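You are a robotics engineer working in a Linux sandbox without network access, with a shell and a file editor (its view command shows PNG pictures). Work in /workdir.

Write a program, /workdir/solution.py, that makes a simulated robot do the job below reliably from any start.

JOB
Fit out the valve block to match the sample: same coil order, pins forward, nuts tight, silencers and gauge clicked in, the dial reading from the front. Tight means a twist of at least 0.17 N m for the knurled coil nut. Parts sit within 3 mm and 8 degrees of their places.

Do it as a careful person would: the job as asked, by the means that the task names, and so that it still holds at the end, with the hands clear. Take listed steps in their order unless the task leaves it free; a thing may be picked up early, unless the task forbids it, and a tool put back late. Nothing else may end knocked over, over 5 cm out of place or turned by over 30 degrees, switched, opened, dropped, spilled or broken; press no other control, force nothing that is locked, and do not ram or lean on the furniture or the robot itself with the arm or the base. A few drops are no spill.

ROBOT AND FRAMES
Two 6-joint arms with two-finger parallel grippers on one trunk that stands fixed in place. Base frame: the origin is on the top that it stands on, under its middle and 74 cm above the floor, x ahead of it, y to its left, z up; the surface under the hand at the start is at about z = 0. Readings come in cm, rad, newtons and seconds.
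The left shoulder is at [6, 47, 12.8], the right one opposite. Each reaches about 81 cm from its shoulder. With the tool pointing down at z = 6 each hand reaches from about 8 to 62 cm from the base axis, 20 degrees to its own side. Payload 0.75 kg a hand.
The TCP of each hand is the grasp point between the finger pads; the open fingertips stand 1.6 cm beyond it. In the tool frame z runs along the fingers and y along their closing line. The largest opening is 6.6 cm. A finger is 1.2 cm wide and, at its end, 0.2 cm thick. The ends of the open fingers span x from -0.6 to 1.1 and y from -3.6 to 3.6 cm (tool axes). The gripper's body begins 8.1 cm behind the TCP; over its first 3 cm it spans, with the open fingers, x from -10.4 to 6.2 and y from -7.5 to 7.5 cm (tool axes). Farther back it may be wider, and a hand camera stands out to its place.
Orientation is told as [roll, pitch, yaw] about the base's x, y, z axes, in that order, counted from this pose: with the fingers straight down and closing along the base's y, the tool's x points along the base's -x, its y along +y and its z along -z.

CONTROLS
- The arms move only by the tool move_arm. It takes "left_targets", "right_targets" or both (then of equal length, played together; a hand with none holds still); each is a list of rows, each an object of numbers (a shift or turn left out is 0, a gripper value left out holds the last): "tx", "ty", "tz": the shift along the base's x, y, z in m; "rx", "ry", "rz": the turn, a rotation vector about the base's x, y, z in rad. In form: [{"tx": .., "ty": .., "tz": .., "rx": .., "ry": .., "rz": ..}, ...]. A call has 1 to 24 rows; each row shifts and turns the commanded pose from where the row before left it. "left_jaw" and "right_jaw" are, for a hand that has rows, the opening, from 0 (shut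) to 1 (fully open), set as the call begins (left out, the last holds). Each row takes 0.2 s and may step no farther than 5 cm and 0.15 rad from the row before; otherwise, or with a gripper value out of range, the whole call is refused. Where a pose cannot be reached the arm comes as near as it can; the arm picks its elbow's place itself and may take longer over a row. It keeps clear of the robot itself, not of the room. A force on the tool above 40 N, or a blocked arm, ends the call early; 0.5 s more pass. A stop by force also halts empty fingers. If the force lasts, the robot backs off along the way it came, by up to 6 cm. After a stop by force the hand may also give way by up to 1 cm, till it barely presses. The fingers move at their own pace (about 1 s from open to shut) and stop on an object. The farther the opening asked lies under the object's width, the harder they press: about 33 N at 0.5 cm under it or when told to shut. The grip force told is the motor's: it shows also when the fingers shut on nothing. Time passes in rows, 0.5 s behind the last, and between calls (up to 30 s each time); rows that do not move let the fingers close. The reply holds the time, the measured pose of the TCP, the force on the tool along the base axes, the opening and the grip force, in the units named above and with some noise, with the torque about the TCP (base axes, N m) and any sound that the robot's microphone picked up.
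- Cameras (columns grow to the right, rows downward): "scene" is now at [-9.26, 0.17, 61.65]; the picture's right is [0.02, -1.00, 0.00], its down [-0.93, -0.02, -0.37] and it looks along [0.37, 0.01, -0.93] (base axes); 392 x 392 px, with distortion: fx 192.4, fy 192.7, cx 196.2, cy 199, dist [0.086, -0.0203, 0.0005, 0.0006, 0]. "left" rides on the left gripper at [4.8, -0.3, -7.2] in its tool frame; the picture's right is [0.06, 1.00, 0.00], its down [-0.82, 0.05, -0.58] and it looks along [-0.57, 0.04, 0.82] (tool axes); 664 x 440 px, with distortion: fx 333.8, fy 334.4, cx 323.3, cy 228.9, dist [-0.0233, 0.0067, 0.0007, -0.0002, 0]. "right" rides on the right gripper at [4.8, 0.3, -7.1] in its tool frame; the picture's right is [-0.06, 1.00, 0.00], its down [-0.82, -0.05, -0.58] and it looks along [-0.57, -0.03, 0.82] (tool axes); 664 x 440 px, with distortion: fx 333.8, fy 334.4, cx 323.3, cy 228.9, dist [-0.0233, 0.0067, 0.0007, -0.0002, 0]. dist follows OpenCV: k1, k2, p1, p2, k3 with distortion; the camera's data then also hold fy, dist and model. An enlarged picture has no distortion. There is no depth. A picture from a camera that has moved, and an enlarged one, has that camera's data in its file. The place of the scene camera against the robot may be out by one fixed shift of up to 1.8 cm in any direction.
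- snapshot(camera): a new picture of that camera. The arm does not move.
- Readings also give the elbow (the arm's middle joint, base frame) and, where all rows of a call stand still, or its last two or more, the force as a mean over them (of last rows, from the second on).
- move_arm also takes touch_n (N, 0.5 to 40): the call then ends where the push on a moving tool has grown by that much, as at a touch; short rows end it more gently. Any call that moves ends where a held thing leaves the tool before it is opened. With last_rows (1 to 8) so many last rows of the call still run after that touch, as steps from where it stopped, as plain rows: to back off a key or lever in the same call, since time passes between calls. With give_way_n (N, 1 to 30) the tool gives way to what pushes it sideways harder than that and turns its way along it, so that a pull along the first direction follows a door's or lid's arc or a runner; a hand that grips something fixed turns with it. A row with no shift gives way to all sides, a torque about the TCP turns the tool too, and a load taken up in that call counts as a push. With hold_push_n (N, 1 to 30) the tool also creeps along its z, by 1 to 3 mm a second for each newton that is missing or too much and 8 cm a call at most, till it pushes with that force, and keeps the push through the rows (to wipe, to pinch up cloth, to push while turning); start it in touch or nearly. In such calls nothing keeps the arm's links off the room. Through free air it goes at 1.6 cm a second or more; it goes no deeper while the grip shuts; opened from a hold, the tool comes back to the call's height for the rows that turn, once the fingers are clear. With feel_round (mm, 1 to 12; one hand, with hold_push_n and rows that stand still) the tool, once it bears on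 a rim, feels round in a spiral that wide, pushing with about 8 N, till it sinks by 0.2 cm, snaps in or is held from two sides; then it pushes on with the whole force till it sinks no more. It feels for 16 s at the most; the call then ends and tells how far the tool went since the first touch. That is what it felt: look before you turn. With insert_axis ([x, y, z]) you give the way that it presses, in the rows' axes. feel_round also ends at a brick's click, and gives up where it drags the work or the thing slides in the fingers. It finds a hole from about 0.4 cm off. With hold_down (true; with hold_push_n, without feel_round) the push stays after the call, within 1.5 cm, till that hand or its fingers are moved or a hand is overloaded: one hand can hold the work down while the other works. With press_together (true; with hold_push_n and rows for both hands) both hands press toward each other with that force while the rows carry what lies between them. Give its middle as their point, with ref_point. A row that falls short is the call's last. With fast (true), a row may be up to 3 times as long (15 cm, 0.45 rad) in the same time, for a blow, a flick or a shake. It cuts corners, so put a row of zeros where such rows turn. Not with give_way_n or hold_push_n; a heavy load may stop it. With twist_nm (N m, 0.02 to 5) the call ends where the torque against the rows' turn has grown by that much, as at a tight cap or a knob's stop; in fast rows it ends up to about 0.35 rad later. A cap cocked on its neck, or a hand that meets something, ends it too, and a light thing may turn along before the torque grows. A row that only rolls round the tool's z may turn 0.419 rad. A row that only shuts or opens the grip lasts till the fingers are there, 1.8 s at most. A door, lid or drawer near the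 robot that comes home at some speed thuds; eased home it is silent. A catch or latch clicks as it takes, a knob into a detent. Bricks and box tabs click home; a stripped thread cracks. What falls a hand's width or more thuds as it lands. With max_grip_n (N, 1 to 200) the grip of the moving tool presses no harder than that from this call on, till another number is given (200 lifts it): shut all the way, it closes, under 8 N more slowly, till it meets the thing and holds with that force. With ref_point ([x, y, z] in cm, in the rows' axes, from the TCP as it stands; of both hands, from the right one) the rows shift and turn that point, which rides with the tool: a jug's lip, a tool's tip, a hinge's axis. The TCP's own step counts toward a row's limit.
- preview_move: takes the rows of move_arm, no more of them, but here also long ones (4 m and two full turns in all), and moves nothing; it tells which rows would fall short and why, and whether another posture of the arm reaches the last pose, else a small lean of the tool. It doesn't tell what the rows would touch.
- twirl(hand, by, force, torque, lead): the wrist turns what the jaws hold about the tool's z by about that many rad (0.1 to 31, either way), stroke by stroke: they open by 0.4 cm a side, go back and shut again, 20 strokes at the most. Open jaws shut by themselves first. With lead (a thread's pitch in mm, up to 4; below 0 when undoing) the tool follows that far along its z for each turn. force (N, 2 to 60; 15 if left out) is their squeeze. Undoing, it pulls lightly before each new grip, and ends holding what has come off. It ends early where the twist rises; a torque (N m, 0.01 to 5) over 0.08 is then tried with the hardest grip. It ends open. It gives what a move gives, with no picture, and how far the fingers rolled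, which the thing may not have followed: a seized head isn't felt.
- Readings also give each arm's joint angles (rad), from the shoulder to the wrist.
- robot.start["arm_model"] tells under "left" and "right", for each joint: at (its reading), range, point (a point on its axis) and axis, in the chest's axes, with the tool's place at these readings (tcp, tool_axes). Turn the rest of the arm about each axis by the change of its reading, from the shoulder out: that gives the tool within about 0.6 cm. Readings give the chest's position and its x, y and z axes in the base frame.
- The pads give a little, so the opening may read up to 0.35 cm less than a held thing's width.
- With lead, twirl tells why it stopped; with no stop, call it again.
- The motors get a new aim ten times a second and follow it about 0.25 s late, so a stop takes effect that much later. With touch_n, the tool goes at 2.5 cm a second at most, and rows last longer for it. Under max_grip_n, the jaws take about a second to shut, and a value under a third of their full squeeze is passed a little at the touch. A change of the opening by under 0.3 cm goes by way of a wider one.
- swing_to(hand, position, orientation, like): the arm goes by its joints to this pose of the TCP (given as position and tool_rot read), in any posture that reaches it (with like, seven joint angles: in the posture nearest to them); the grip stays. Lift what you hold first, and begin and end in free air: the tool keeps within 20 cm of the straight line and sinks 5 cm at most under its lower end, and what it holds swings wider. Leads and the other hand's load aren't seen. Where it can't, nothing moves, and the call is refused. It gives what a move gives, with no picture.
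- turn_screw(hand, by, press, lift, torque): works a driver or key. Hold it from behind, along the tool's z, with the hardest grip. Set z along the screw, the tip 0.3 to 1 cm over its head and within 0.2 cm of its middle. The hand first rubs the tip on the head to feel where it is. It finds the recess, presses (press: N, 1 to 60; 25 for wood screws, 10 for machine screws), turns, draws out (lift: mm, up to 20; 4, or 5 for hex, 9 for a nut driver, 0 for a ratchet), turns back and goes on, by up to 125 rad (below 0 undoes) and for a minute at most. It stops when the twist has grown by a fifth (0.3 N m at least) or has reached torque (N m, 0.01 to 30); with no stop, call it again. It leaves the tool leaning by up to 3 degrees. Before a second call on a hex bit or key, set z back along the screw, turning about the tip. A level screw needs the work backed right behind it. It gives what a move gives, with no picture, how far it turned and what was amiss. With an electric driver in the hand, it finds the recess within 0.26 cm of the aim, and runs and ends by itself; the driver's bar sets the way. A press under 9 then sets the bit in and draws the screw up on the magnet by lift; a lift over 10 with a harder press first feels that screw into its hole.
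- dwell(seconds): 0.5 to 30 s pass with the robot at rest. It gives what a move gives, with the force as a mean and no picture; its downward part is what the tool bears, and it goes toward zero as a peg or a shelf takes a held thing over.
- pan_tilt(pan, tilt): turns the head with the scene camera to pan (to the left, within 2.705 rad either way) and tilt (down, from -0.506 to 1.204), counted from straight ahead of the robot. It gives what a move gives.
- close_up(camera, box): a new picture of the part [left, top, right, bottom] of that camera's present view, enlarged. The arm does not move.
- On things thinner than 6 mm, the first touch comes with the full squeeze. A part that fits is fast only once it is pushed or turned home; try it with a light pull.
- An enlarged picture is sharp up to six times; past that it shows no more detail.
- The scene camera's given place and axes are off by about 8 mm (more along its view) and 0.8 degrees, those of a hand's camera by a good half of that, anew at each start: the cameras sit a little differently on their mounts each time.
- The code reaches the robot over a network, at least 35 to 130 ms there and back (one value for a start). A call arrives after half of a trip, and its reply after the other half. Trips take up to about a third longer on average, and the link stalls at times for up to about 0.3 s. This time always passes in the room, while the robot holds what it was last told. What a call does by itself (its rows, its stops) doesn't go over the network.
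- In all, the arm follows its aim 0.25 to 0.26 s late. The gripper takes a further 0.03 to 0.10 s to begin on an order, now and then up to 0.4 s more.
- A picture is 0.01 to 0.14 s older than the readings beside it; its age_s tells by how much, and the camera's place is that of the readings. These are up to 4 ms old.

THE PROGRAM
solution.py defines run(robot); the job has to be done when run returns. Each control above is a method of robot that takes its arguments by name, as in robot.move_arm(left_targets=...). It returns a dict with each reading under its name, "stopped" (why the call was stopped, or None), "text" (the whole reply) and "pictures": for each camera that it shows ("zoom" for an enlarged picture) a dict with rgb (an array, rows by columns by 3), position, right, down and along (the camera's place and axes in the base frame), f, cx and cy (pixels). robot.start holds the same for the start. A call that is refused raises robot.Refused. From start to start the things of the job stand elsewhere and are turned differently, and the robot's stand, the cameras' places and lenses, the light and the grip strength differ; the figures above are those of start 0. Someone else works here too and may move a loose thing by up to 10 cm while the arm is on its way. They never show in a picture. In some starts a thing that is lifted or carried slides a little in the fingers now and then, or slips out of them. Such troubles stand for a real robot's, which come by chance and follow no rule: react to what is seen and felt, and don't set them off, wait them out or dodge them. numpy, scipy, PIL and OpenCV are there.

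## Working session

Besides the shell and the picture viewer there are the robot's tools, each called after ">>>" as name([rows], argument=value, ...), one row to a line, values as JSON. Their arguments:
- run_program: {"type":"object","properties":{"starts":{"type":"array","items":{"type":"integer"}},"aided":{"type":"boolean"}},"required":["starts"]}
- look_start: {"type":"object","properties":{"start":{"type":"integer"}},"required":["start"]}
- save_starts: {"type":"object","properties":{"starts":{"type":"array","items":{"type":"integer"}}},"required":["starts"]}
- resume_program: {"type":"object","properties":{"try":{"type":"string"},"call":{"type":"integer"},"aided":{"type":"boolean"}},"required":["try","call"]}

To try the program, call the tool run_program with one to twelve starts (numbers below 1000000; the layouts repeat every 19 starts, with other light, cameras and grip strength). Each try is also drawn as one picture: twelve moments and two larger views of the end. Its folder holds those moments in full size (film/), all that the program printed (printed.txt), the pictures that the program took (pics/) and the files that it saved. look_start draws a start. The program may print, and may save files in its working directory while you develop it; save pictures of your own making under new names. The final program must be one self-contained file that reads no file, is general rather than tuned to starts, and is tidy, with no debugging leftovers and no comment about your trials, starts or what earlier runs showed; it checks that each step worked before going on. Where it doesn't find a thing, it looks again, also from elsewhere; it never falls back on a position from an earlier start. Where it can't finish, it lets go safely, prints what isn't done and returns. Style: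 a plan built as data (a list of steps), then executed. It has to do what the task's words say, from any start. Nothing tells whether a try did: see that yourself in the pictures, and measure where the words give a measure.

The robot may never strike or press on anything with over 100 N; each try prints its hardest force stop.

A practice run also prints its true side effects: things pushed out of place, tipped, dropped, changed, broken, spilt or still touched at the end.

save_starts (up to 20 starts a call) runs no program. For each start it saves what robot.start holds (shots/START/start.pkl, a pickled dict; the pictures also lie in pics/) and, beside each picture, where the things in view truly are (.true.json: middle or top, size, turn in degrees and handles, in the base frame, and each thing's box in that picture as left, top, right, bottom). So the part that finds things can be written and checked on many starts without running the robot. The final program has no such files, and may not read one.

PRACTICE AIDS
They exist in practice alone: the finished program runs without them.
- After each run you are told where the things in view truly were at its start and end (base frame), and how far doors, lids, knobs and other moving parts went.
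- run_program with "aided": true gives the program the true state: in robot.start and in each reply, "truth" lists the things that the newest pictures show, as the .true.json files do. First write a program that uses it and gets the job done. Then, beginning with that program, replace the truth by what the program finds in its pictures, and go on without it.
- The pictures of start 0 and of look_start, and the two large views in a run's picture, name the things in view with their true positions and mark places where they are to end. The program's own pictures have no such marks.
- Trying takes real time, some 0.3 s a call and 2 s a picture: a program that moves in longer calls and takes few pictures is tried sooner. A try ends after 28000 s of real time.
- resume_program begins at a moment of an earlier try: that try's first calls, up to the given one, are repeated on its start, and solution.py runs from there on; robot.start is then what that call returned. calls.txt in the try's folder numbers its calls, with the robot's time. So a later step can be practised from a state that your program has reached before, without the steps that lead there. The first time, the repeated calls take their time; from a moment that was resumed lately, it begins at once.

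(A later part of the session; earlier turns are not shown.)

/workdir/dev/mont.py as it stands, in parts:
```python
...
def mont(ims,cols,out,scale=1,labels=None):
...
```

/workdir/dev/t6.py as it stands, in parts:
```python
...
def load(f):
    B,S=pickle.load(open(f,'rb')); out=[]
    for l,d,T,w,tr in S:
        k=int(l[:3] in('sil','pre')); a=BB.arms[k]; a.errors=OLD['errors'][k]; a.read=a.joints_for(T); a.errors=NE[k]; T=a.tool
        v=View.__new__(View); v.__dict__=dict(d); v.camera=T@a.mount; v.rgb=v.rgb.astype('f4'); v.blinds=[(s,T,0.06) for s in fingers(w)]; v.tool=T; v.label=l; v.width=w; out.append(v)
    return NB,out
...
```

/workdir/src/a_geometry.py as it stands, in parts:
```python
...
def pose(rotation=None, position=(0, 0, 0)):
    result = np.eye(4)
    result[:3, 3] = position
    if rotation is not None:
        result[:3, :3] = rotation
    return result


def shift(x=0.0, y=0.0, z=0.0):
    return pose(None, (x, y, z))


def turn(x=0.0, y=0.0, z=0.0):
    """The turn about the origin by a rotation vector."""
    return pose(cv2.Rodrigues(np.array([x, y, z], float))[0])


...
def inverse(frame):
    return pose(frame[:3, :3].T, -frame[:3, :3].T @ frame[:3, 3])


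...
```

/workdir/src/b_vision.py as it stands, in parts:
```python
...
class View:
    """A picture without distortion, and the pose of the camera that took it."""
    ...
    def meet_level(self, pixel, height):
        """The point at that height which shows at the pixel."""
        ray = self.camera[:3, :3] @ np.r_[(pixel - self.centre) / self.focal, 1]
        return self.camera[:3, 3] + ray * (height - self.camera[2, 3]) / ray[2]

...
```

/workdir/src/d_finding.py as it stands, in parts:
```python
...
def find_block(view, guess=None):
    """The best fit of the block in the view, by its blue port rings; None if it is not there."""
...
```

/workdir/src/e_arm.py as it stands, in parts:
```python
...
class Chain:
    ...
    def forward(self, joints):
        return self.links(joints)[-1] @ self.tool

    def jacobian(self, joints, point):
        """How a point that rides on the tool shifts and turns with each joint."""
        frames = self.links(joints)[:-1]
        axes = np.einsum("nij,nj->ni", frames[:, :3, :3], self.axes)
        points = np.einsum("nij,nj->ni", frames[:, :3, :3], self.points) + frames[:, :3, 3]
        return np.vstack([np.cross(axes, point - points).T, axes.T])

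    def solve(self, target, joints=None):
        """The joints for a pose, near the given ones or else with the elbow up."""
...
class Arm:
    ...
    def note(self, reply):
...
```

```bash
cd /workdir; python - <<'E'
import sys,pickle; sys.path.insert(0,'dev')
from lib import *
NB=shift(21.799,-3.268,2.2)@turn(z=-0.008)
NE=[np.array([.006,.003,-.004,.012,-.02,-.04,.119,.119,.199,-.001,-.006,.002,0,-.016,-.082,0,0,0]),np.array([-.006,0,.013,-.014,.01,.042,.572,.036,-.598,0,-.006,.002,0,.016,.027,0,0,0])]
pickle.dump((NB,NE),open('dev/cal2.pkl','wb'))
E
python dev/t7.py; cat dev/t8.py; cat dev/mont.py; cat dev/exp3.py
```

```text
coil [1.508 1.105 0.35  0.419 2.885 1.773 0.883 0.644 2.62 ]
   [0, 1, 2] [16.826 23.777  0.668 -0.009  0.001  0.755] 0.65 in tool [-0.127 -0.326 -2.452  0.002  0.012 -0.02 ]
   [4] [16.39  24.064 12.023  0.002  0.001  0.769] 0.89 in tool [-0.087  0.007 -2.487  0.01   0.012 -0.   ]
   [7] [28.459  1.83   4.997 -0.    -0.    -0.003] 0.83 in tool [-0.224  0.07  -9.748  0.011  0.014 -0.001]
nut [1.158 0.437 0.275]
   [8, 9, 10] [11.399 19.997  0.64  -0.001  0.008  0.599] 0.66 in tool [-0.01  -0.359 -1.937  0.005  0.024  0.   ]
   [12] [11.072 20.345 12.324 -0.002 -0.001  0.601] 0.74 in tool [ 0.03   0.001 -2.121  0.008  0.011  0.   ]
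sil [0.384 1.45  0.811 2.02  0.781 4.565 0.604 0.27 ]
   [18, 19, 20] [ 26.463 -21.219   0.411  -0.003  -0.      0.005] 0.59 in tool [-0.237 -0.313 -4.167 -0.004  0.012  0.   ]
   [22] [ 26.304 -20.984  10.471   0.002   0.005   0.002] 0.7 in tool [-0.235 -0.001 -4.142  0.003  0.016 -0.   ]
   [25] [21.769 -9.489  0.618  0.001  0.004 -0.008] 0.73 in tool [  0.264   0.129 -14.027   0.006   0.014   0.002]
gauge [1.993 2.394 1.835 3.92 ]
   [26, 27, 28] [ 23.483 -31.049   0.515   0.001   0.01   -0.278] 0.89 in tool [-0.409 -0.122 -4.282 -0.002  0.022 -0.   ]
   [30] [ 23.672 -31.014  11.     -0.     -0.     -0.286] 0.13 in tool [-0.051  0.005 -3.546  0.002  0.013  0.   ]
import sys; sys.path.insert(0,'dev')
from lib import *; from replay import *
import lib
lib.BLOCK_HEIGHT=2.2
R=Replay('runs/010_start0'); B=Bench(R); B.locate_block()
for a in B.arms: B.calibrate(a)
S=B.sightings
# joint bundle: structure + kinematics, on edge residuals
def blockrows(m):
    xs,zs,ds,v,xt,zt,rt,rr,rs=m
    return np.vstack([round_edge(rr,0,BLUE_RING,32,(0,y)) for y in (6.2,0,-6.2)]+[round_edge(rs,zs,DARK,10,(xs,y+d)) for y in (v,0,-v) for d in (-ds,ds)]+[round_edge(rt,zt,ANY,12,(xt,y)) for y in (v,0,-v)])
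m0=np.array([4.7,2.85,.9,5.2,6.7,6.9,.3,.8,.115]); r0=blockrows(m0); O=[]
for a,q,v,f in S:
    vis=BLOCK.edges(f.pose,v); keep=np.array([(norm(vis[:,:3]-r[:3])<1e-6).any() for r in r0]); n,t,g=find_edges(v,f.pose,r0,2.5); O.append((n,t,keep&g))
def test(name,tilt,free,sag=1e-6):
    sp=np.r_[[0.03]*6,[0.45]*3,[0.007]*3,[.12]*3,[tilt]*3]; N=len(S)
    def res(x):
        blk=shift(x[0],x[1],2.2)@turn(z=x[2]); m=x[3:12]; E=x[12:48].reshape(2,18); D=x[48:].reshape(N,6); rows=blockrows(m); o=[(E/sp).ravel(),(D/free).ravel()]
        for (a,q,v,f),(n,t,k),d in zip(S,O,D):
            e=E[B.arms.index(a)]; C=a.true_tool(q,e)@from_vector(d)@a.true_mount(e)
            r=misfit(v,v.camera@inverse(C)@blk,rows,n,t)[0][k]/0.5; o.append(r/(1+r*r/4)**.25)
        return np.concatenate(o)
    x=np.r_[B.block[:2,3],heading(B.block),m0,B.arms[0].errors,B.arms[1].errors,np.zeros(6*N)]
    r=least_squares(res,x,x_scale='jac',max_nfev=12); sd=np.sqrt(np.diag(np.linalg.inv(r.jac.T@r.jac)))
    print(name,round(2*r.cost),r.x[:12],'\n sd',sd[3:12],'\n',r.x[12:48].reshape(2,18))
test('no tilt',1e-5,np.array([.012]*3+[.0008]*3)); test('tilt',0.015,np.array([.012]*3+[.0008]*3))
import sys,cv2,numpy as np
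def mont(ims,cols,out,scale=1,labels=None):
    ims=[cv2.resize(i,None,fx=scale,fy=scale,interpolation=cv2.INTER_CUBIC if scale>1 else cv2.INTER_AREA) if scale!=1 else i for i in ims]
    H=max(i.shape[0] for i in ims);W=max(i.shape[1] for i in ims)
    rows=(len(ims)+cols-1)//cols
    o=np.zeros((rows*H,cols*W,3),np.uint8)
    for k,i in enumerate(ims):
        if i.ndim==2: i=np.dstack([i]*3)
        o[k//cols*H:k//cols*H+i.shape[0],k%cols*W:k%cols*W+i.shape[1]]=i
        if labels: cv2.putText(o,str(labels[k]),(k%cols*W+4,k//cols*H+18),0,0.55,(0,255,255),2)
    cv2.imwrite(out,o)
if __name__=='__main__':
    out,cols,scale=sys.argv[1],int(sys.argv[2]),float(sys.argv[3])
    fs=sys.argv[4:]
    mont([cv2.imread(f) for f in fs],cols,out,scale,[f.split('/')[-1][:-4] for f in fs])
import sys; sys.path.insert(0,'/workdir/dev')
from lib import *; from harness import *
np.set_printoptions(precision=1)
U=[10,10,10,1e3,1e3,1e3]
def extra(t): return [l[:150] for l in t.split('\n') if not l.startswith(('left_','right_','chest','clock','head pan','truth','left joints','right joints')) and l.strip()]
def main(robot):
    now_=robot.start; robot.start=pickle.load(open('/workdir/shots/0/start.pkl','rb')); B=Bench(robot); robot.start=now_
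    c=pickle.load(open('/workdir/dev/cal.pkl','rb')); B.block=c['block']; shots=[]
    for a,e,m in zip(B.arms,c['errors'],c['mounts']): a.errors=e; a.told_mount=m; a.note(now_)
    L,R=B.arms; L.command=c['command']
    truth=pickle.load(open('/workdir/runs/010_start0/log.pkl','rb'))['start']['truth']
    def snap(arm,label,P,r=3.2):
        v=arm.look(P+r*np.vstack([np.eye(3),-np.eye(3)])); v.blinds=[]; v.rgb=v.rgb.round().astype(np.uint8); shots.append((label,v.__dict__,arm.tool,arm.width,robot.truth)); pickle.dump((B.block,shots),open('shots.pkl','wb'))
    def tr(name,k=0): return [t for t in truth if t['name'].startswith(name)][k]
    def now(name,P):
        c=[t for t in robot.truth or [] if t['name'].startswith(name)]
        if c: t=min(c,key=lambda t:norm(t['centre']-P)); return 'truth',t['centre'],t['yaw'],t['tilt'],t['foot_top_z']
    S=B.block@TUBES[0]; z=6.55+1.9
    def roll(to,pace,free):
        q=L.read.copy(); L.follow([np.r_[q[:5],r] for r in np.linspace(q[5],to,int(abs(to-q[5])/pace)+2)[1:]],free)
    def tq(): return robot.log[-1][2]['left_wrist_torque'][2]
    L.glide(shift(z=0.02)@L.tool,free=False)
    done=False
    for k in range(12):
        L.grip(3.2); roll(2.8,0.14,True); T=S@shift(z=z)@turn(z=heading(inverse(S)@L.tool@DOWN))@DOWN; L.settle(T); L.grip(0,15); w=L.width; out=[]
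        for to in ((1.4,0,-1.4,-2.8) if z>8.05 else np.arange(2.4,-2.81,-0.4)):
            roll(to,0.14,False); out.append((tq(),round((L.read-L.command)[5]*1e3)))
            if extra(L.text): print(extra(L.text))
            if abs(tq())>0.2: done=True; break
        snap(L,'nut',apply(S,(0,0,6.5))); print(k,w,out,(inverse(S)@L.tool)[:3,3]*10,L.force,now('knurled',L.tool[:3,3])); z-=0.089
        if done: break
    for g in (15,15,22,200,200):
        L.grip(0,g); print(g,'held',tq(),robot.log[-1][2]['left_grasp_force'],end=' ')
        if L.read[5]<-2.3: L.grip(3.2); roll(0,0.14,True); L.grip(0,g)
        roll(L.read[5]-0.15,0.05,False); snap(L,'nut',apply(S,(0,0,6.5))); print(tq(),round((L.read-L.command)[5]*1e3),extra(L.text),now('knurled',L.tool[:3,3]))
    L.grip(4); B.rise(L); snap(L,'nut done',apply(S,(0,0,6.5))); print(now('knurled',L.tool[:3,3]))
    def pick(arm,name,P,h,opening):
        T=P@shift(z=h)@DOWN; B.use(arm); B.rise(arm); arm.grip(opening)
        arm.travel(shift(z=TRAVEL_HEIGHT-T[2,3])@T); arm.glide(T); arm.settle(T); arm.grip(0); held=inverse(arm.tool)@P; held[1,3]=0
        B.rise(arm); return held
    def lower(arm,name,held,S,z0,zs):
        T=lambda z:B.block@S@shift(z=z)@inverse(held)
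        arm.travel(shift(z=TRAVEL_HEIGHT-T(0)[2,3])@T(0)); snap(arm,name+' held',apply(arm.tool@held,(0,0,2)),3.6); arm.glide(T(z0)); arm.settle(T(z0),held[:3,3]); snap(arm,name+' over',apply(B.block@S,(0,0,z0+2)),3.6)
        for z in zs:
            arm.glide(T(z),free=False); p=(inverse(B.block@S)@arm.tool@held)[:3,3]; print('  z %.2f'%z,p*10,arm.force,extra(arm.text))
            if arm.force[2]>30 or (z>-1 and p[2]-z>0.5): break
        snap(arm,name+' down',apply(B.block@S,(0,0,1)),3.6); print(now(name,apply(B.block@S,(0,0,1))))
        for z in (-1.4,-1.0,-0.6): arm.glide(T(z),free=False); p=(inverse(B.block@S)@arm.tool@held)[:3,3]; print('  pull %.2f'%z,p*10,arm.force,extra(arm.text))
        arm.glide(T(-1.4),free=False); arm.grip(arm.width+1); B.rise(arm); snap(arm,name+' placed',apply(B.block@S,(0,0,1)),4); print(now(name,apply(B.block@S,(0,0,1))))
    zs=[-0.5,-1.1,-1.4,-1.7,-2.0,-2.3,-2.6,-2.9,-3.2,-3.5,-3.8]
    t=tr('silencer',0); P=shift(*t['centre'][:2],0.5); lower(R,'silencer',pick(R,'silencer',P,3.8,3.2),PORTS[2],0.25,zs)
    t=tr('pressure'); P=shift(*t['centre'][:2],0.5)@turn(z=np.radians(t['yaw']+90)); lower(R,'pressure',pick(R,'pressure',P,4.0,5.6),PORTS[1],0.25,zs)
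run=logged(main)
```

View /workdir/v/a.png

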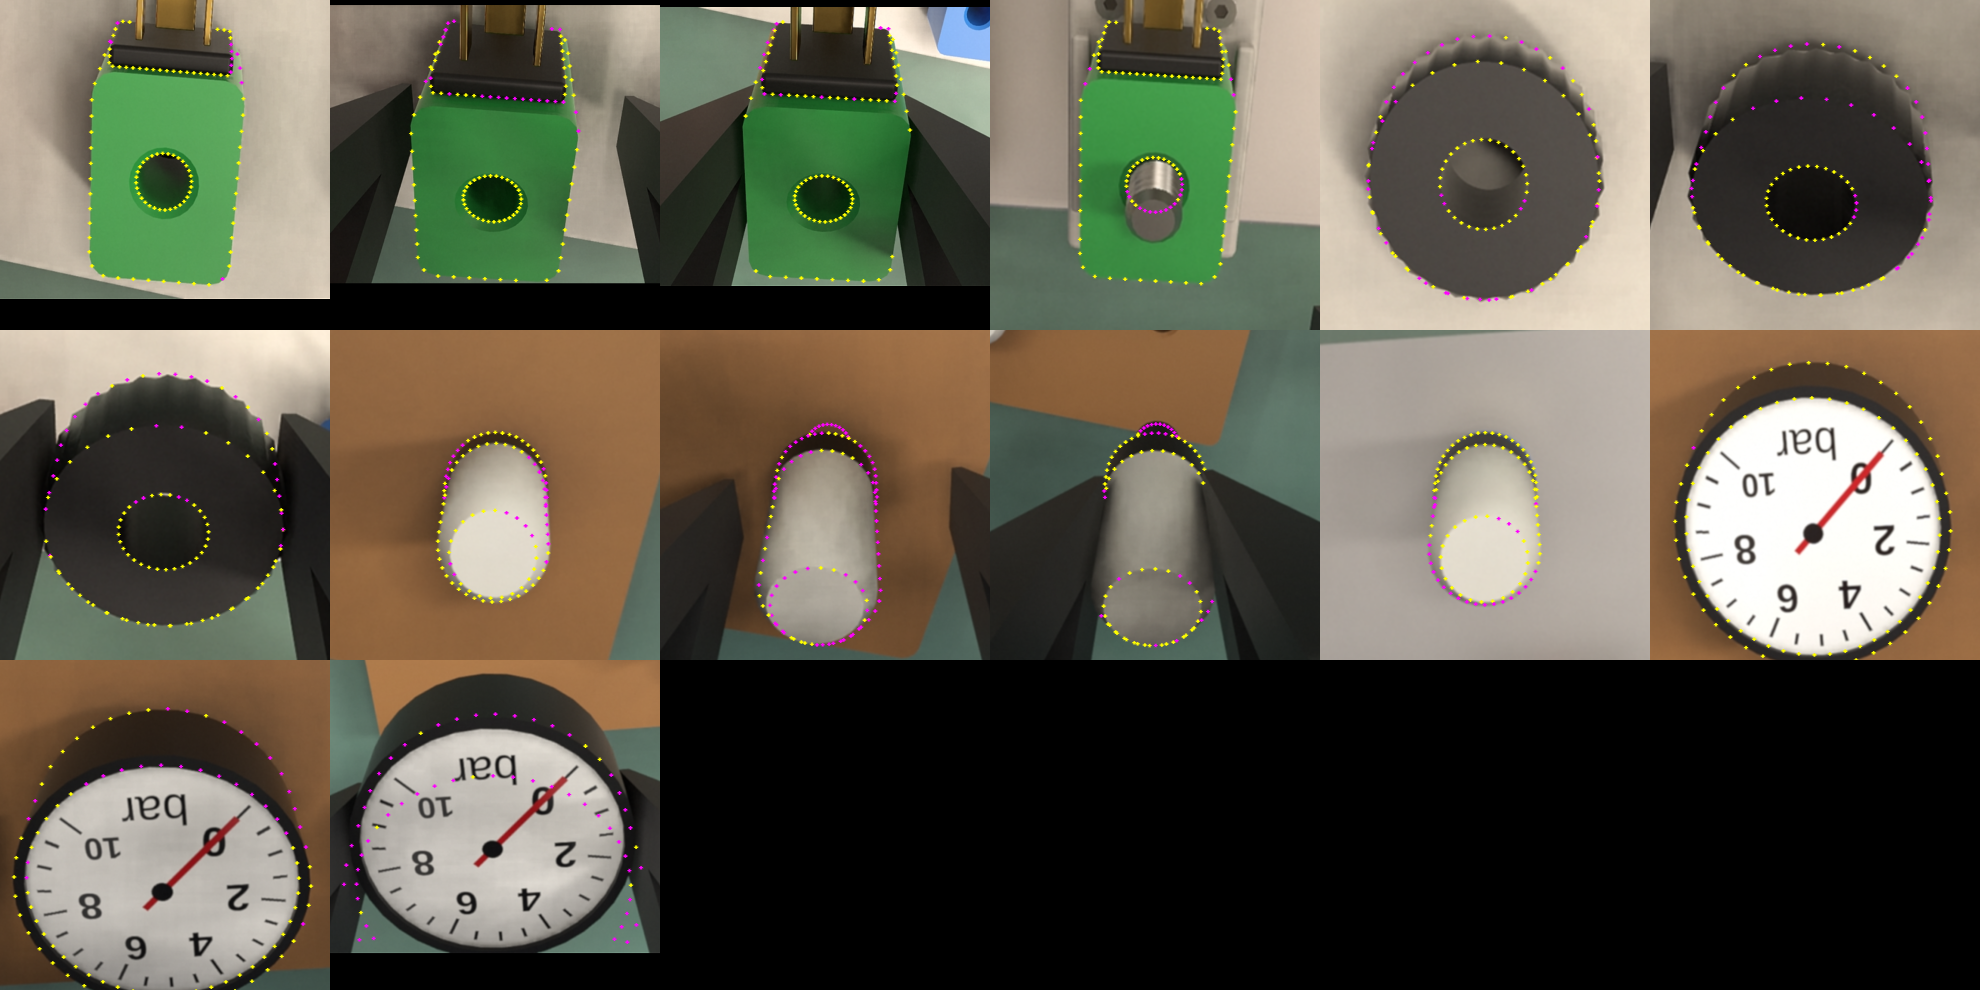

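```bash
cd /workdir; ls shots shots/0 shots/0/pics runs/007_start0; python - <<'E'
import sys,pickle,json; sys.path.insert(0,'dev')
from lib import *; from mont import mont
t=json.load(open('shots/0/pics/000_scene.true.json')) if os.path.exists('shots/0/pics/000_scene.true.json') else None
for x in (t if isinstance(t,list) else t['things']): print(str(x)[:260])
T=pickle.load(open('runs/007_start0/tiles.pkl','rb')); print(type(T),len(T),[ (type(x)) for x in T][:2]); 
print([ (p['rgb'].shape,round(p['f'])) for p in T] if isinstance(T,list) and isinstance(T[0],dict) else T.keys() if isinstance(T,dict) else None)
E
```

```text
runs/007_start0:
calls.txt
film
film.png
pics
printed.txt
solution.py
tiles.pkl

shots:
0
1
10
11
12
13
14
15
16
17
18
2
3
4
5
6
7
8
9

shots/0:
pics
start.pkl

shots/0/pics:
000_left.json
000_left.png
000_left.true.json
000_right.json
000_right.png
000_right.true.json
000_scene.json
000_scene.png
000_scene.true.json
{'name': 'green valve coil', 'centre': [16.2, 23.6, 2.3], 'size': [2.2, 4.2, 3.0], 'yaw': -46.0, 'tilt': 0, 'foot_top_z': [0.8, 3.8], 'box': [116, 190, 130, 204]}
{'name': 'orange valve coil', 'centre': [19.1, 19.5, 2.3], 'size': [2.2, 4.2, 3.0], 'yaw': -60.0, 'tilt': 0, 'foot_top_z': [0.8, 3.8], 'box': [131, 182, 143, 196]}
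{'name': 'blue valve coil', 'centre': [13.1, 27.9, 2.3], 'size': [2.2, 4.2, 3.0], 'yaw': -50.0, 'tilt': 0, 'foot_top_z': [0.8, 3.8], 'box': [100, 198, 115, 212]}
{'name': 'knurled coil nut', 'centre': [8.2, 24.4, 1.5], 'size': [2.4, 2.4, 1.4], 'yaw': -54.0, 'tilt': 0, 'foot_top_z': [0.8, 2.2], 'box': [114, 218, 123, 226]}
{'name': 'knurled coil nut', 'centre': [11.2, 20.2, 1.5], 'size': [2.4, 2.4, 1.4], 'yaw': -54.0, 'tilt': 0, 'foot_top_z': [0.8, 2.2], 'box': [129, 209, 138, 217]}
{'name': 'knurled coil nut', 'centre': [12.4, 15.7, 1.5], 'size': [2.4, 2.4, 1.4], 'yaw': 4.0, 'tilt': 0, 'foot_top_z': [0.8, 2.2], 'box': [144, 206, 152, 214]}
{'name': 'silencer', 'centre': [26.7, -20.9, 3.2], 'size': [1.6, 1.6, 4.9], 'yaw': -106.0, 'tilt': 0, 'foot_top_z': [0.7, 5.6], 'box': [255, 165, 263, 173]}
{'name': 'silencer', 'centre': [25.5, -25.2, 3.2], 'size': [1.6, 1.6, 4.9], 'yaw': -106.0, 'tilt': 0, 'foot_top_z': [0.7, 5.6], 'box': [268, 169, 276, 177]}
{'name': 'pressure gauge', 'centre': [23.9, -31.0, 2.7], 'size': [4.0, 4.0, 4.0], 'yaw': -106.0, 'tilt': 0, 'foot_top_z': [0.7, 4.7], 'box': [283, 170, 299, 183]}
{'name': 'kit board', 'centre': [24.6, -26.5, 1.1], 'size': [17.0, 8.0, 2.2], 'yaw': -106.0, 'tilt': 0, 'foot_top_z': [0.0, 2.2], 'box': [246, 161, 302, 197]}
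{'name': 'kit board', 'centre': [13.7, 21.9, 0.4], 'size': [17.0, 13.0, 0.8], 'yaw': -54.0, 'tilt': 0, 'foot_top_z': [0.0, 0.8], 'box': [97, 179, 162, 238]}
{'name': 'green parts bin', 'centre': [55.5, -33.0, 3.8], 'size': [11.8, 15.0, 7.5], 'yaw': -88.0, 'tilt': 0, 'foot_top_z': [0.0, 7.5], 'box': [263, 79, 306, 127]}
<class 'dict'> 3 [<class 'str'>, <class 'str'>]
dict_keys(['full', 'truth', 'tiles'])
```

```bash
cd /workdir; python - <<'E'
import sys,pickle,json; sys.path.insert(0,'dev')
from lib import *; from mont import mont
T=pickle.load(open('runs/007_start0/tiles.pkl','rb')); print(len(T['tiles']),type(T['tiles'][0])); print([(p['rgb'].shape,round(p['f'])) for p in T['tiles']]); print([t['name'] for t in T['truth']] if T['truth'] else None)
t=json.load(open('shots/0/pics/000_scene.true.json')); print(type(t)); 
for x in (t if isinstance(t,list) else t['things'])[12:]: print(str(x)[:260])
ims=[]
for f in ('007_start0','008_start16','008_start12'):
    T=pickle.load(open(f'runs/{f}/tiles.pkl','rb')); ims+=[p['rgb'][...,::-1] for p in T['tiles']]
mont(ims,len(ims)//3,'v/a.png',0.8 if len(ims)<20 else 0.5)
E
```

```text
6 <class 'dict'>
[((392, 392, 3), 574), ((392, 392, 3), 639), ((392, 392, 3), 573), ((392, 392, 3), 730), ((392, 392, 3), 806), ((392, 392, 3), 722)]
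['green valve coil', 'orange valve coil', 'blue valve coil', 'knurled coil nut', 'knurled coil nut', 'knurled coil nut', 'silencer', 'silencer', 'pressure gauge', 'kit board', 'green parts bin', 'kit board']
<class 'dict'>
```

View /workdir/v/a.png

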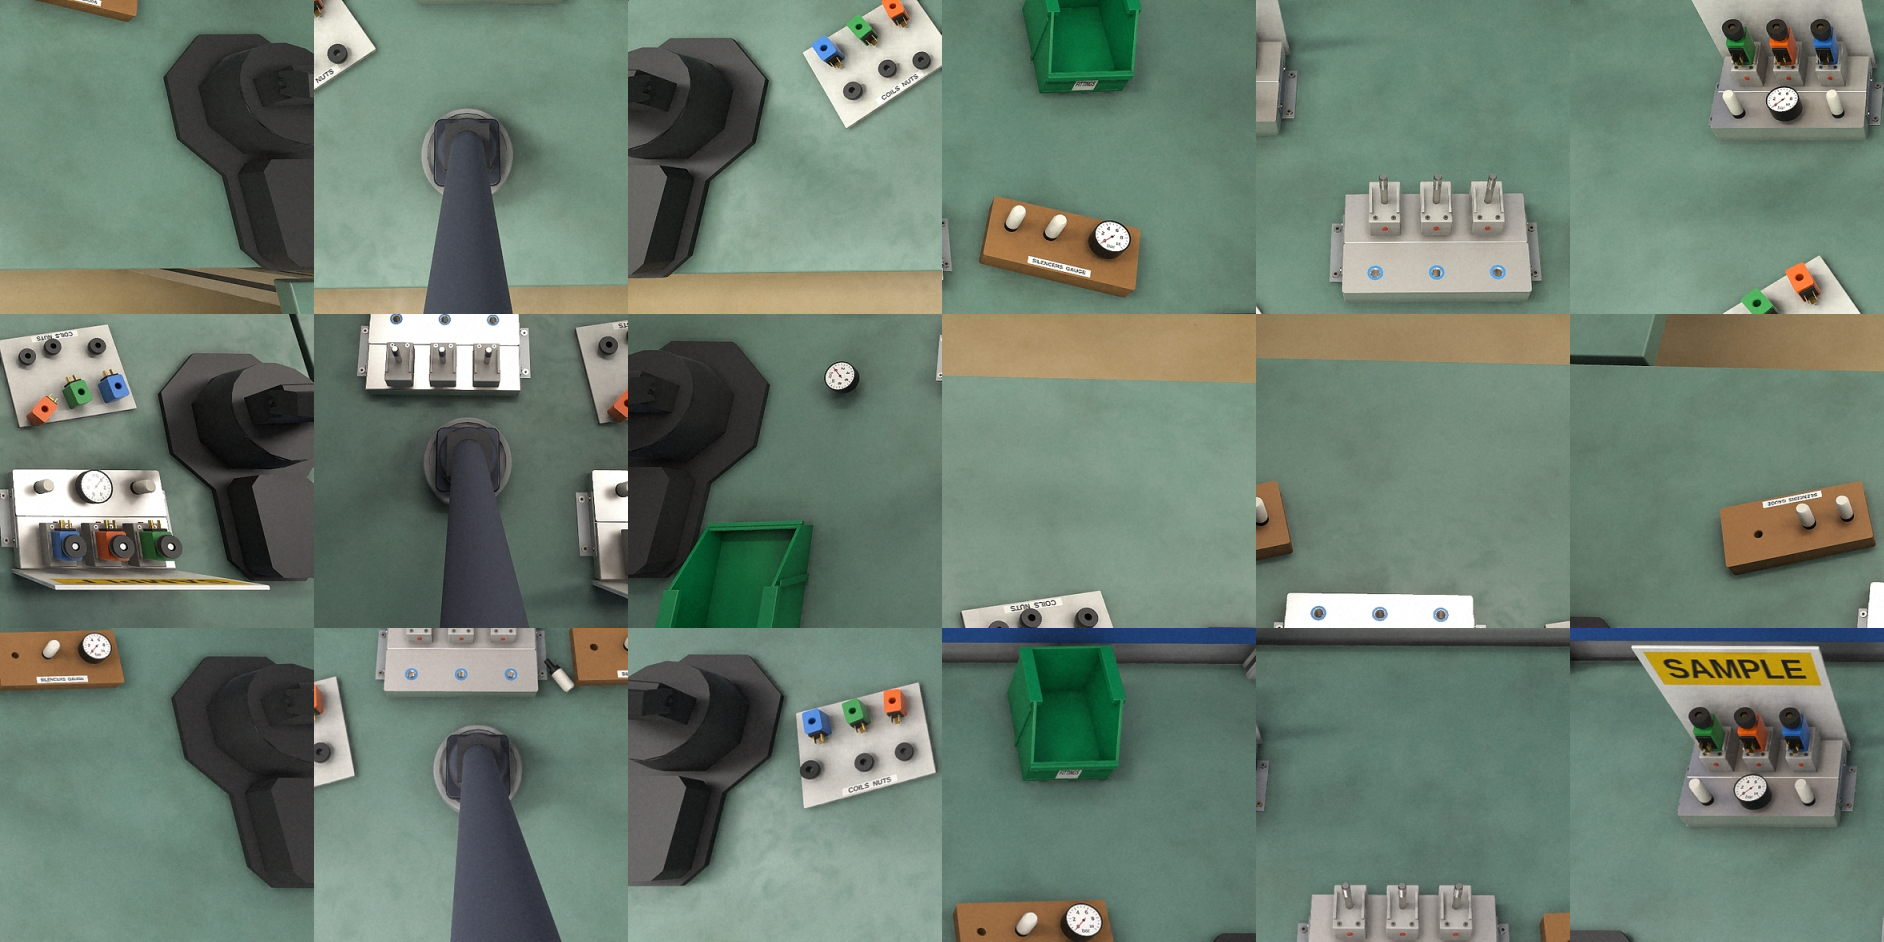

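```bash
cd /workdir; cat > dev/k1.py <<'E'
import sys,pickle; sys.path.insert(0,'dev')
from lib import *
class R: start=pickle.load(open('shots/0/start.pkl','rb'))
for run in ('010_start0','011_start0','012_start0'):
    d=pickle.load(open(f'runs/{run}/log.pkl','rb'))
    for side in ('left','right'):
        a=Arm(R,side); cmd=None; X=[];Y=[]
        for name,k,r in d['log']:
            if side+'_position' not in r: continue
            a.note(r)
            if name=='swing_to' and k['hand']==side:
                T=pose(Rotation.from_euler('xyz',k['orientation']).as_matrix(),k['position'])@DOWN; cmd=T
            elif name=='move_arm' and side+'_targets' in k and cmd is not None:
                for w in k[side+'_targets']:
                    cmd=pose((turn(w['rx'],w['ry'],w['rz'])@cmd)[:3,:3],cmd[:3,3]+100*np.array([w['tx'],w['ty'],w['tz']]))
                if r['stopped'] or 'out of reach' in r['text']: cmd=None; continue
                q=a.chain.solve(cmd,a.read); J=a.chain.jacobian(a.read,a.chain.forward(a.read)[:3,3])
                tau=J[:3].T@np.array(r[side+'_wrist_force'])/100+J[3:].T@np.array(r[side+'_wrist_torque'])
                X.append(a.read-q); Y.append(tau)
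            elif name=='twirl': cmd=None
        if len(X)<10: continue
        X=np.array(X);Y=np.array(Y); print(run,side,len(X))
        for j in range(6):
            p=np.polyfit(X[:,j],Y[:,j],1); print('   ',j,'K %.1f off %.3f'%tuple(p),'res %.3f'%np.std(Y[:,j]-np.polyval(p,X[:,j])),'range',X[:,j].min().round(4),X[:,j].max().round(4))
E
python dev/k1.py; python - <<'E'
import sys,pickle; sys.path.insert(0,'/workdir/dev')
from lib import *
T=pickle.load(open('/workdir/runs/007_start0/tiles.pkl','rb')); v=View(T['tiles'][4]); f=find_block(v); v.camera=inverse(f.pose)@v.camera
for u in [(1346,194),(1530,194),(1343,292),(1532,292)]: print(v.meet_level(np.array([u[0]-4*314,u[1]])/0.8,0))
for u in [(1332,223),(1543,281)]: print(v.meet_level(np.array([u[0]-4*314,u[1]])/0.8,-2.1))
E
```

```text
010_start0 left 90
    0 K 27.1 off -0.048 res 0.258 range -0.0042 0.0075
    1 K 36.6 off -0.521 res 1.468 range -0.0076 0.0382
    2 K 161.0 off -1.632 res 1.304 range -0.004 0.0306
    3 K 6.1 off 0.001 res 0.129 range -0.0073 0.0056
    4 K -64.9 off -0.107 res 1.159 range -0.0176 0.0159
    5 K 2.3 off -0.003 res 0.023 range -0.011 0.0085
010_start0 right 15
    0 K -1.4 off -0.022 res 0.323 range -0.0028 0.0053
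    1 K -26.1 off 0.960 res 0.557 range -0.0022 0.0323
    2 K 218.4 off -2.006 res 1.267 range -0.0017 0.0279
    3 K 1.3 off -0.017 res 0.130 range -0.006 0.0042
    4 K -137.1 off 0.059 res 1.393 range -0.0131 0.007
    5 K 2.1 off 0.011 res 0.023 range -0.009 0.0103
012_start0 left 30
    0 K 72.3 off -0.054 res 0.242 range -0.0053 0.0035
    1 K -24.3 off 1.358 res 1.015 range 0.0057 0.0351
    2 K 137.5 off -2.662 res 1.182 range 0.0024 0.0193
    3 K 33.1 off -0.003 res 0.139 range -0.0019 0.0047
    4 K 44.3 off -0.920 res 0.768 range -0.0121 0.0027
    5 K 8.5 off -0.001 res 0.030 range -0.0079 0.0486
012_start0 right 46
    0 K 46.6 off -0.068 res 0.239 range -0.018 0.0038
    1 K 129.1 off -2.242 res 1.763 range -0.0177 0.0365
    2 K 192.6 off -1.288 res 1.093 range -0.0115 0.0218
    3 K 28.7 off -0.026 res 0.146 range -0.0088 0.0044
    4 K 27.5 off -0.209 res 0.923 range -0.0131 0.018
    5 K 2.7 off -0.005 res 0.030 range -0.0089 0.0081
[9.13  9.324 0.   ]
[  9.034 -10.144   0.   ]
[-2.159  9.343  0.   ]
[-2.288 -9.51   0.   ]
[ 6.866 10.954 -2.1  ]
[ -0.122 -11.205  -2.1  ]
```

```bash
cd /workdir; cat > dev/k1.py <<'E'
import sys,pickle; sys.path.insert(0,'dev')
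from lib import *
class R: start=pickle.load(open('shots/0/start.pkl','rb'))
for run in ('012_start0',):
    d=pickle.load(open(f'runs/{run}/log.pkl','rb'))
    for side in ('right',):
        a=Arm(R,side); cmd=None; X=[];Y=[]
        for name,k,r in d['log']:
            if side+'_position' not in r: continue
            a.note(r)
            if name=='swing_to' and k['hand']==side:
                T=pose(Rotation.from_euler('xyz',k['orientation']).as_matrix(),k['position'])@DOWN; cmd=T
            elif name=='move_arm' and side+'_targets' in k and cmd is not None:
                for w in k[side+'_targets']:
                    cmd=pose((turn(w['rx'],w['ry'],w['rz'])@cmd)[:3,:3],cmd[:3,3]+100*np.array([w['tx'],w['ty'],w['tz']]))
                if r['stopped'] or 'out of reach' in r['text']: cmd=None; continue
                q=a.chain.solve(cmd,a.read); J=a.chain.jacobian(a.read,a.chain.forward(a.read)[:3,3])
                tau=J[:3].T@np.array(r[side+'_wrist_force'])/100
                print(((a.read-q)*1e3).round().astype(int),tau.round(1)[:5],r[side+'_wrist_force'],r[side+'_wrist_torque'],np.round(r[side+'_position'],2))
E
python dev/k1.py | tail -44
```

```text
[ 1 21 -1  2  2  0] [-0.3  0.4 -1.  -0.1 -0.8] [3.2, 2.8, -2.1] [0.02, -0.1, 0.05] [ 26.88 -20.06   4.71]
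[-4 22 -2  4  2 -2] [ 0.1  0.3 -1.7  0.1 -1.2] [3.5, 5.0, -2.2] [-0.01, -0.04, 0.04] [ 26.84 -20.11   4.68]
[-3 24 -2  1  3  1] [ 0.4  0.3 -1.7  0.2 -1.2] [2.8, 5.4, -2.3] [-0.01, -0.06, 0.04] [ 26.83 -20.12   4.68]
[-3 20  2  2  1  6] [-0.3 -0.1 -2.2 -0.1 -1.4] [4.8, 4.9, -1.2] [-0.02, 0.17, -0.05] [ 26.7  -20.14   4.73]
[ 2  1 13  1  0  2] [0.1 0.4 1.9 0.  1. ] [-3.3, -3.9, -0.1] [-0.01, 0.02, 0.0] [ 26.7  -20.15   4.68]
[ 3  1 14  1  0  2] [-0.   0.   1.4 -0.   0.9] [-2.7, -3.6, 1.0] [-0.02, 0.0, -0.05] [ 26.71 -20.14   4.69]
[ 3  3 13  2  2  1] [-0.2  0.4  2.  -0.1  1.1] [-2.9, -4.8, 0.2] [0.07, 0.0, 0.01] [ 26.75 -20.09   4.65]
[-3  4 13  4  0 -6] [0.  0.3 1.  0.  0.5] [-1.6, -2.0, -0.2] [-0.08, -0.05, 0.01] [ 26.9  -20.16   4.63]
[-4 26 11 -4  1  3] [-0.   1.   0.8 -0.  -0. ] [0.2, 0.2, -2.9] [0.08, -0.16, 0.01] [ 26.74 -20.25  14.84]
[ 2  5 14 -2  2 -3] [0.1 0.6 1.9 0.  1.1] [-2.1, -4.9, -1.6] [0.01, 0.04, 0.04] [21.13 -8.81 14.77]
[ 2  2  0 -2  5  2] [-0.4 -1.3 -1.6 -0.2 -0.5] [1.9, 2.0, 2.8] [-0.11, 0.12, -0.01] [21.63 -8.72  6.7 ]
[-2  6 -1 -2  6  5] [-0.1 -0.6  0.3 -0.   0.4] [-0.6, -2.2, 1.7] [0.14, -0.06, -0.03] [21.61 -8.77  6.43]
[-1 28  1 -2  2  5] [-0.3 -0.3 -2.3 -0.1 -1.4] [3.3, 6.5, -0.4] [-0.02, 0.08, 0.0] [21.55 -8.7   6.57]
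[ 3 -6 -3 -2  9 -2] [-0.1 -4.5 -2.4 -0.   0.3] [-0.4, -1.8, 11.1] [-0.24, 0.13, -0.01] [21.59 -8.64  6.32]
[-15 -12  -7  -6   8  -6] [-1.  -2.6 -2.3 -0.4 -0.5] [3.0, 0.9, 5.8] [-0.21, 0.12, 0.01] [22.43 -8.76  5.79]
[-18   4  -1  -6  -7   7] [-0.9 -0.2 -0.8 -0.4 -0.4] [2.8, 1.0, 0.2] [0.29, -0.19, -0.06] [22.35 -8.83  5.38]
[-17  26  16  -9 -13   7] [-1.4  2.  -0.4 -0.6 -1.1] [5.3, 4.1, -5.9] [0.25, -0.22, -0.07] [22.37 -8.83  5.72]
[-17  -2  -4  -6   2  -2] [-0.9 -2.9 -2.8 -0.3 -0.7] [3.1, 2.0, 6.4] [-0.22, -0.07, 0.08] [22.35 -8.77  5.3 ]
[-1  3  1 -2  1  2] [ 0.3 -1.2 -1.1  0.1 -0.2] [-0.2, 1.3, 2.6] [0.0, 0.09, 0.01] [21.58 -8.65  4.94]
[-2 28 17 -3 -3  6] [-0.1  1.6  1.2 -0.   0.1] [0.0, -0.4, -3.8] [0.16, -0.06, 0.01] [21.47 -8.75 14.83]
[ 1 27 13 -5  0  5] [-0.2  1.5  1.1 -0.1  0. ] [0.4, -0.2, -3.6] [0.16, -0.02, -0.03] [21.4  -8.7  14.98]
[ 3 15 -4 -2  5  2] [ 0.2  0.  -1.9  0.1 -1.3] [4.1, 4.8, 0.4] [0.08, -0.1, 0.0] [ 23.98 -30.23  15.07]
[ 0  4 -6  2 10 -5] [ 0.  -1.  -1.2  0.  -0.1] [0.3, 0.5, 3.9] [-0.14, 0.09, 0.01] [ 24.19 -30.26   4.92]
[-4  4 -5  3  7 -9] [-0.1 -2.5 -3.2 -0.  -0.6] [2.1, 1.5, 9.3] [-0.2, 0.06, 0.02] [ 24.24 -30.31   4.88]
[-3 13 16 -3 -4  2] [-0.1  1.   1.  -0.1 -0.1] [0.8, 0.2, -4.1] [0.08, -0.16, 0.02] [ 24.03 -30.34  14.99]
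[ 0  3 22 -1 -9 -3] [0.1 1.3 3.1 0.  1.8] [-3.1, -8.5, -3.2] [0.21, 0.05, -0.03] [21.19 -2.59 14.9 ]
[ 3  5 -1  1  7 -4] [ 0.1 -1.2 -1.1  0.  -0.3] [0.3, 1.3, 2.3] [-0.13, 0.04, -0.01] [21.34 -2.6   6.72]
[ 2 32 10  2  8 -1] [-0.4  2.2  1.5 -0.2  0.2] [0.5, -0.9, -4.5] [0.12, -0.11, -0.01] [21.56 -2.29  7.01]
[ 1 33 -5  2  5 -4] [ 0.2 -0.1 -2.6  0.1 -1.9] [2.8, 9.1, -0.9] [-0.03, -0.01, 0.01] [21.56 -2.45  6.86]
[ 0 32  0  0  3 -2] [-0.3 -0.1 -3.1 -0.1 -2.2] [4.3, 10.4, -1.3] [-0.13, 0.04, 0.03] [21.49 -2.63  6.76]
[-2 33  6  1  7 -2] [ 0.   1.5  0.4  0.  -0.4] [0.6, 1.8, -3.4] [-0.05, 0.05, 0.0] [21.56 -2.45  7.02]
[-2  9 -1  0  6  1] [-0.2 -0.6  0.9 -0.1  1. ] [-1.2, -4.7, 1.9] [0.1, -0.06, -0.01] [21.53 -2.58  6.67]
[-3 36 -2  0  7  1] [-0.3  1.2 -0.6 -0.1 -1. ] [2.3, 4.5, -3.3] [0.13, -0.1, 0.0] [21.52 -2.58  6.69]
[-2 31  3  0  0  1] [ 0.1 -0.2 -2.7  0.  -2. ] [3.1, 9.4, -0.9] [-0.14, 0.11, 0.01] [21.49 -2.5   6.93]
[-2  9  9 -1  3  2] [0.2 1.2 3.1 0.1 1.8] [-3.3, -8.4, -1.3] [0.15, -0.07, 0.0] [21.38 -2.76  6.77]
[-2 34  8  0 12  1] [-0.1  1.4  0.4 -0.1 -0.3] [0.8, 1.4, -3.1] [-0.21, 0.03, 0.03] [21.44 -2.6   6.82]
[-2  8  9 -1  7  4] [-0.2 -0.1  1.1 -0.1  0.9] [-1.0, -4.2, 0.8] [-0.16, 0.02, 0.01] [21.48 -2.47  6.85]
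[  3   1 -10  -2  16   5] [ 0.3 -5.  -3.   0.1 -0.1] [-0.6, 0.2, 10.5] [-0.29, 0.08, 0.01] [21.51 -2.34  6.67]
[  3 -18 -11   0  18  -3] [ -0.3 -10.9  -5.6  -0.1   0.5] [-0.6, -3.8, 23.4] [-0.46, 0.26, 0.08] [21.56 -2.21  6.67]
[  4 -12  -6  -1  -3   2] [ 0.1 -6.8 -4.1  0.1 -0.1] [-0.2, 0.0, 14.3] [-0.03, 0.16, 0.01] [21.56 -2.21  6.68]
[ 4 -4  4 -3 -4  8] [-0.2 -2.4 -0.2 -0.1  0.9] [-1.1, -4.7, 5.7] [0.21, 0.08, -0.01] [21.55 -2.25  6.68]
[  3 -17 -12  -2  17   4] [ 0.1 -9.9 -5.3  0.1  0.4] [-1.1, -2.7, 21.2] [-0.45, 0.22, 0.05] [21.59 -2.17  6.67]
[ 2 10  2 -2  7  3] [0.3 0.5 2.  0.1 1.3] [-2.6, -5.8, 0.0] [0.15, -0.08, 0.0] [21.51 -2.61  4.97]
[-1 32 13 -2 -1  1] [-0.1  1.7  0.4 -0.  -0.5] [1.1, 2.5, -3.5] [0.17, 0.03, 0.01] [21.26 -2.77 14.85]
```

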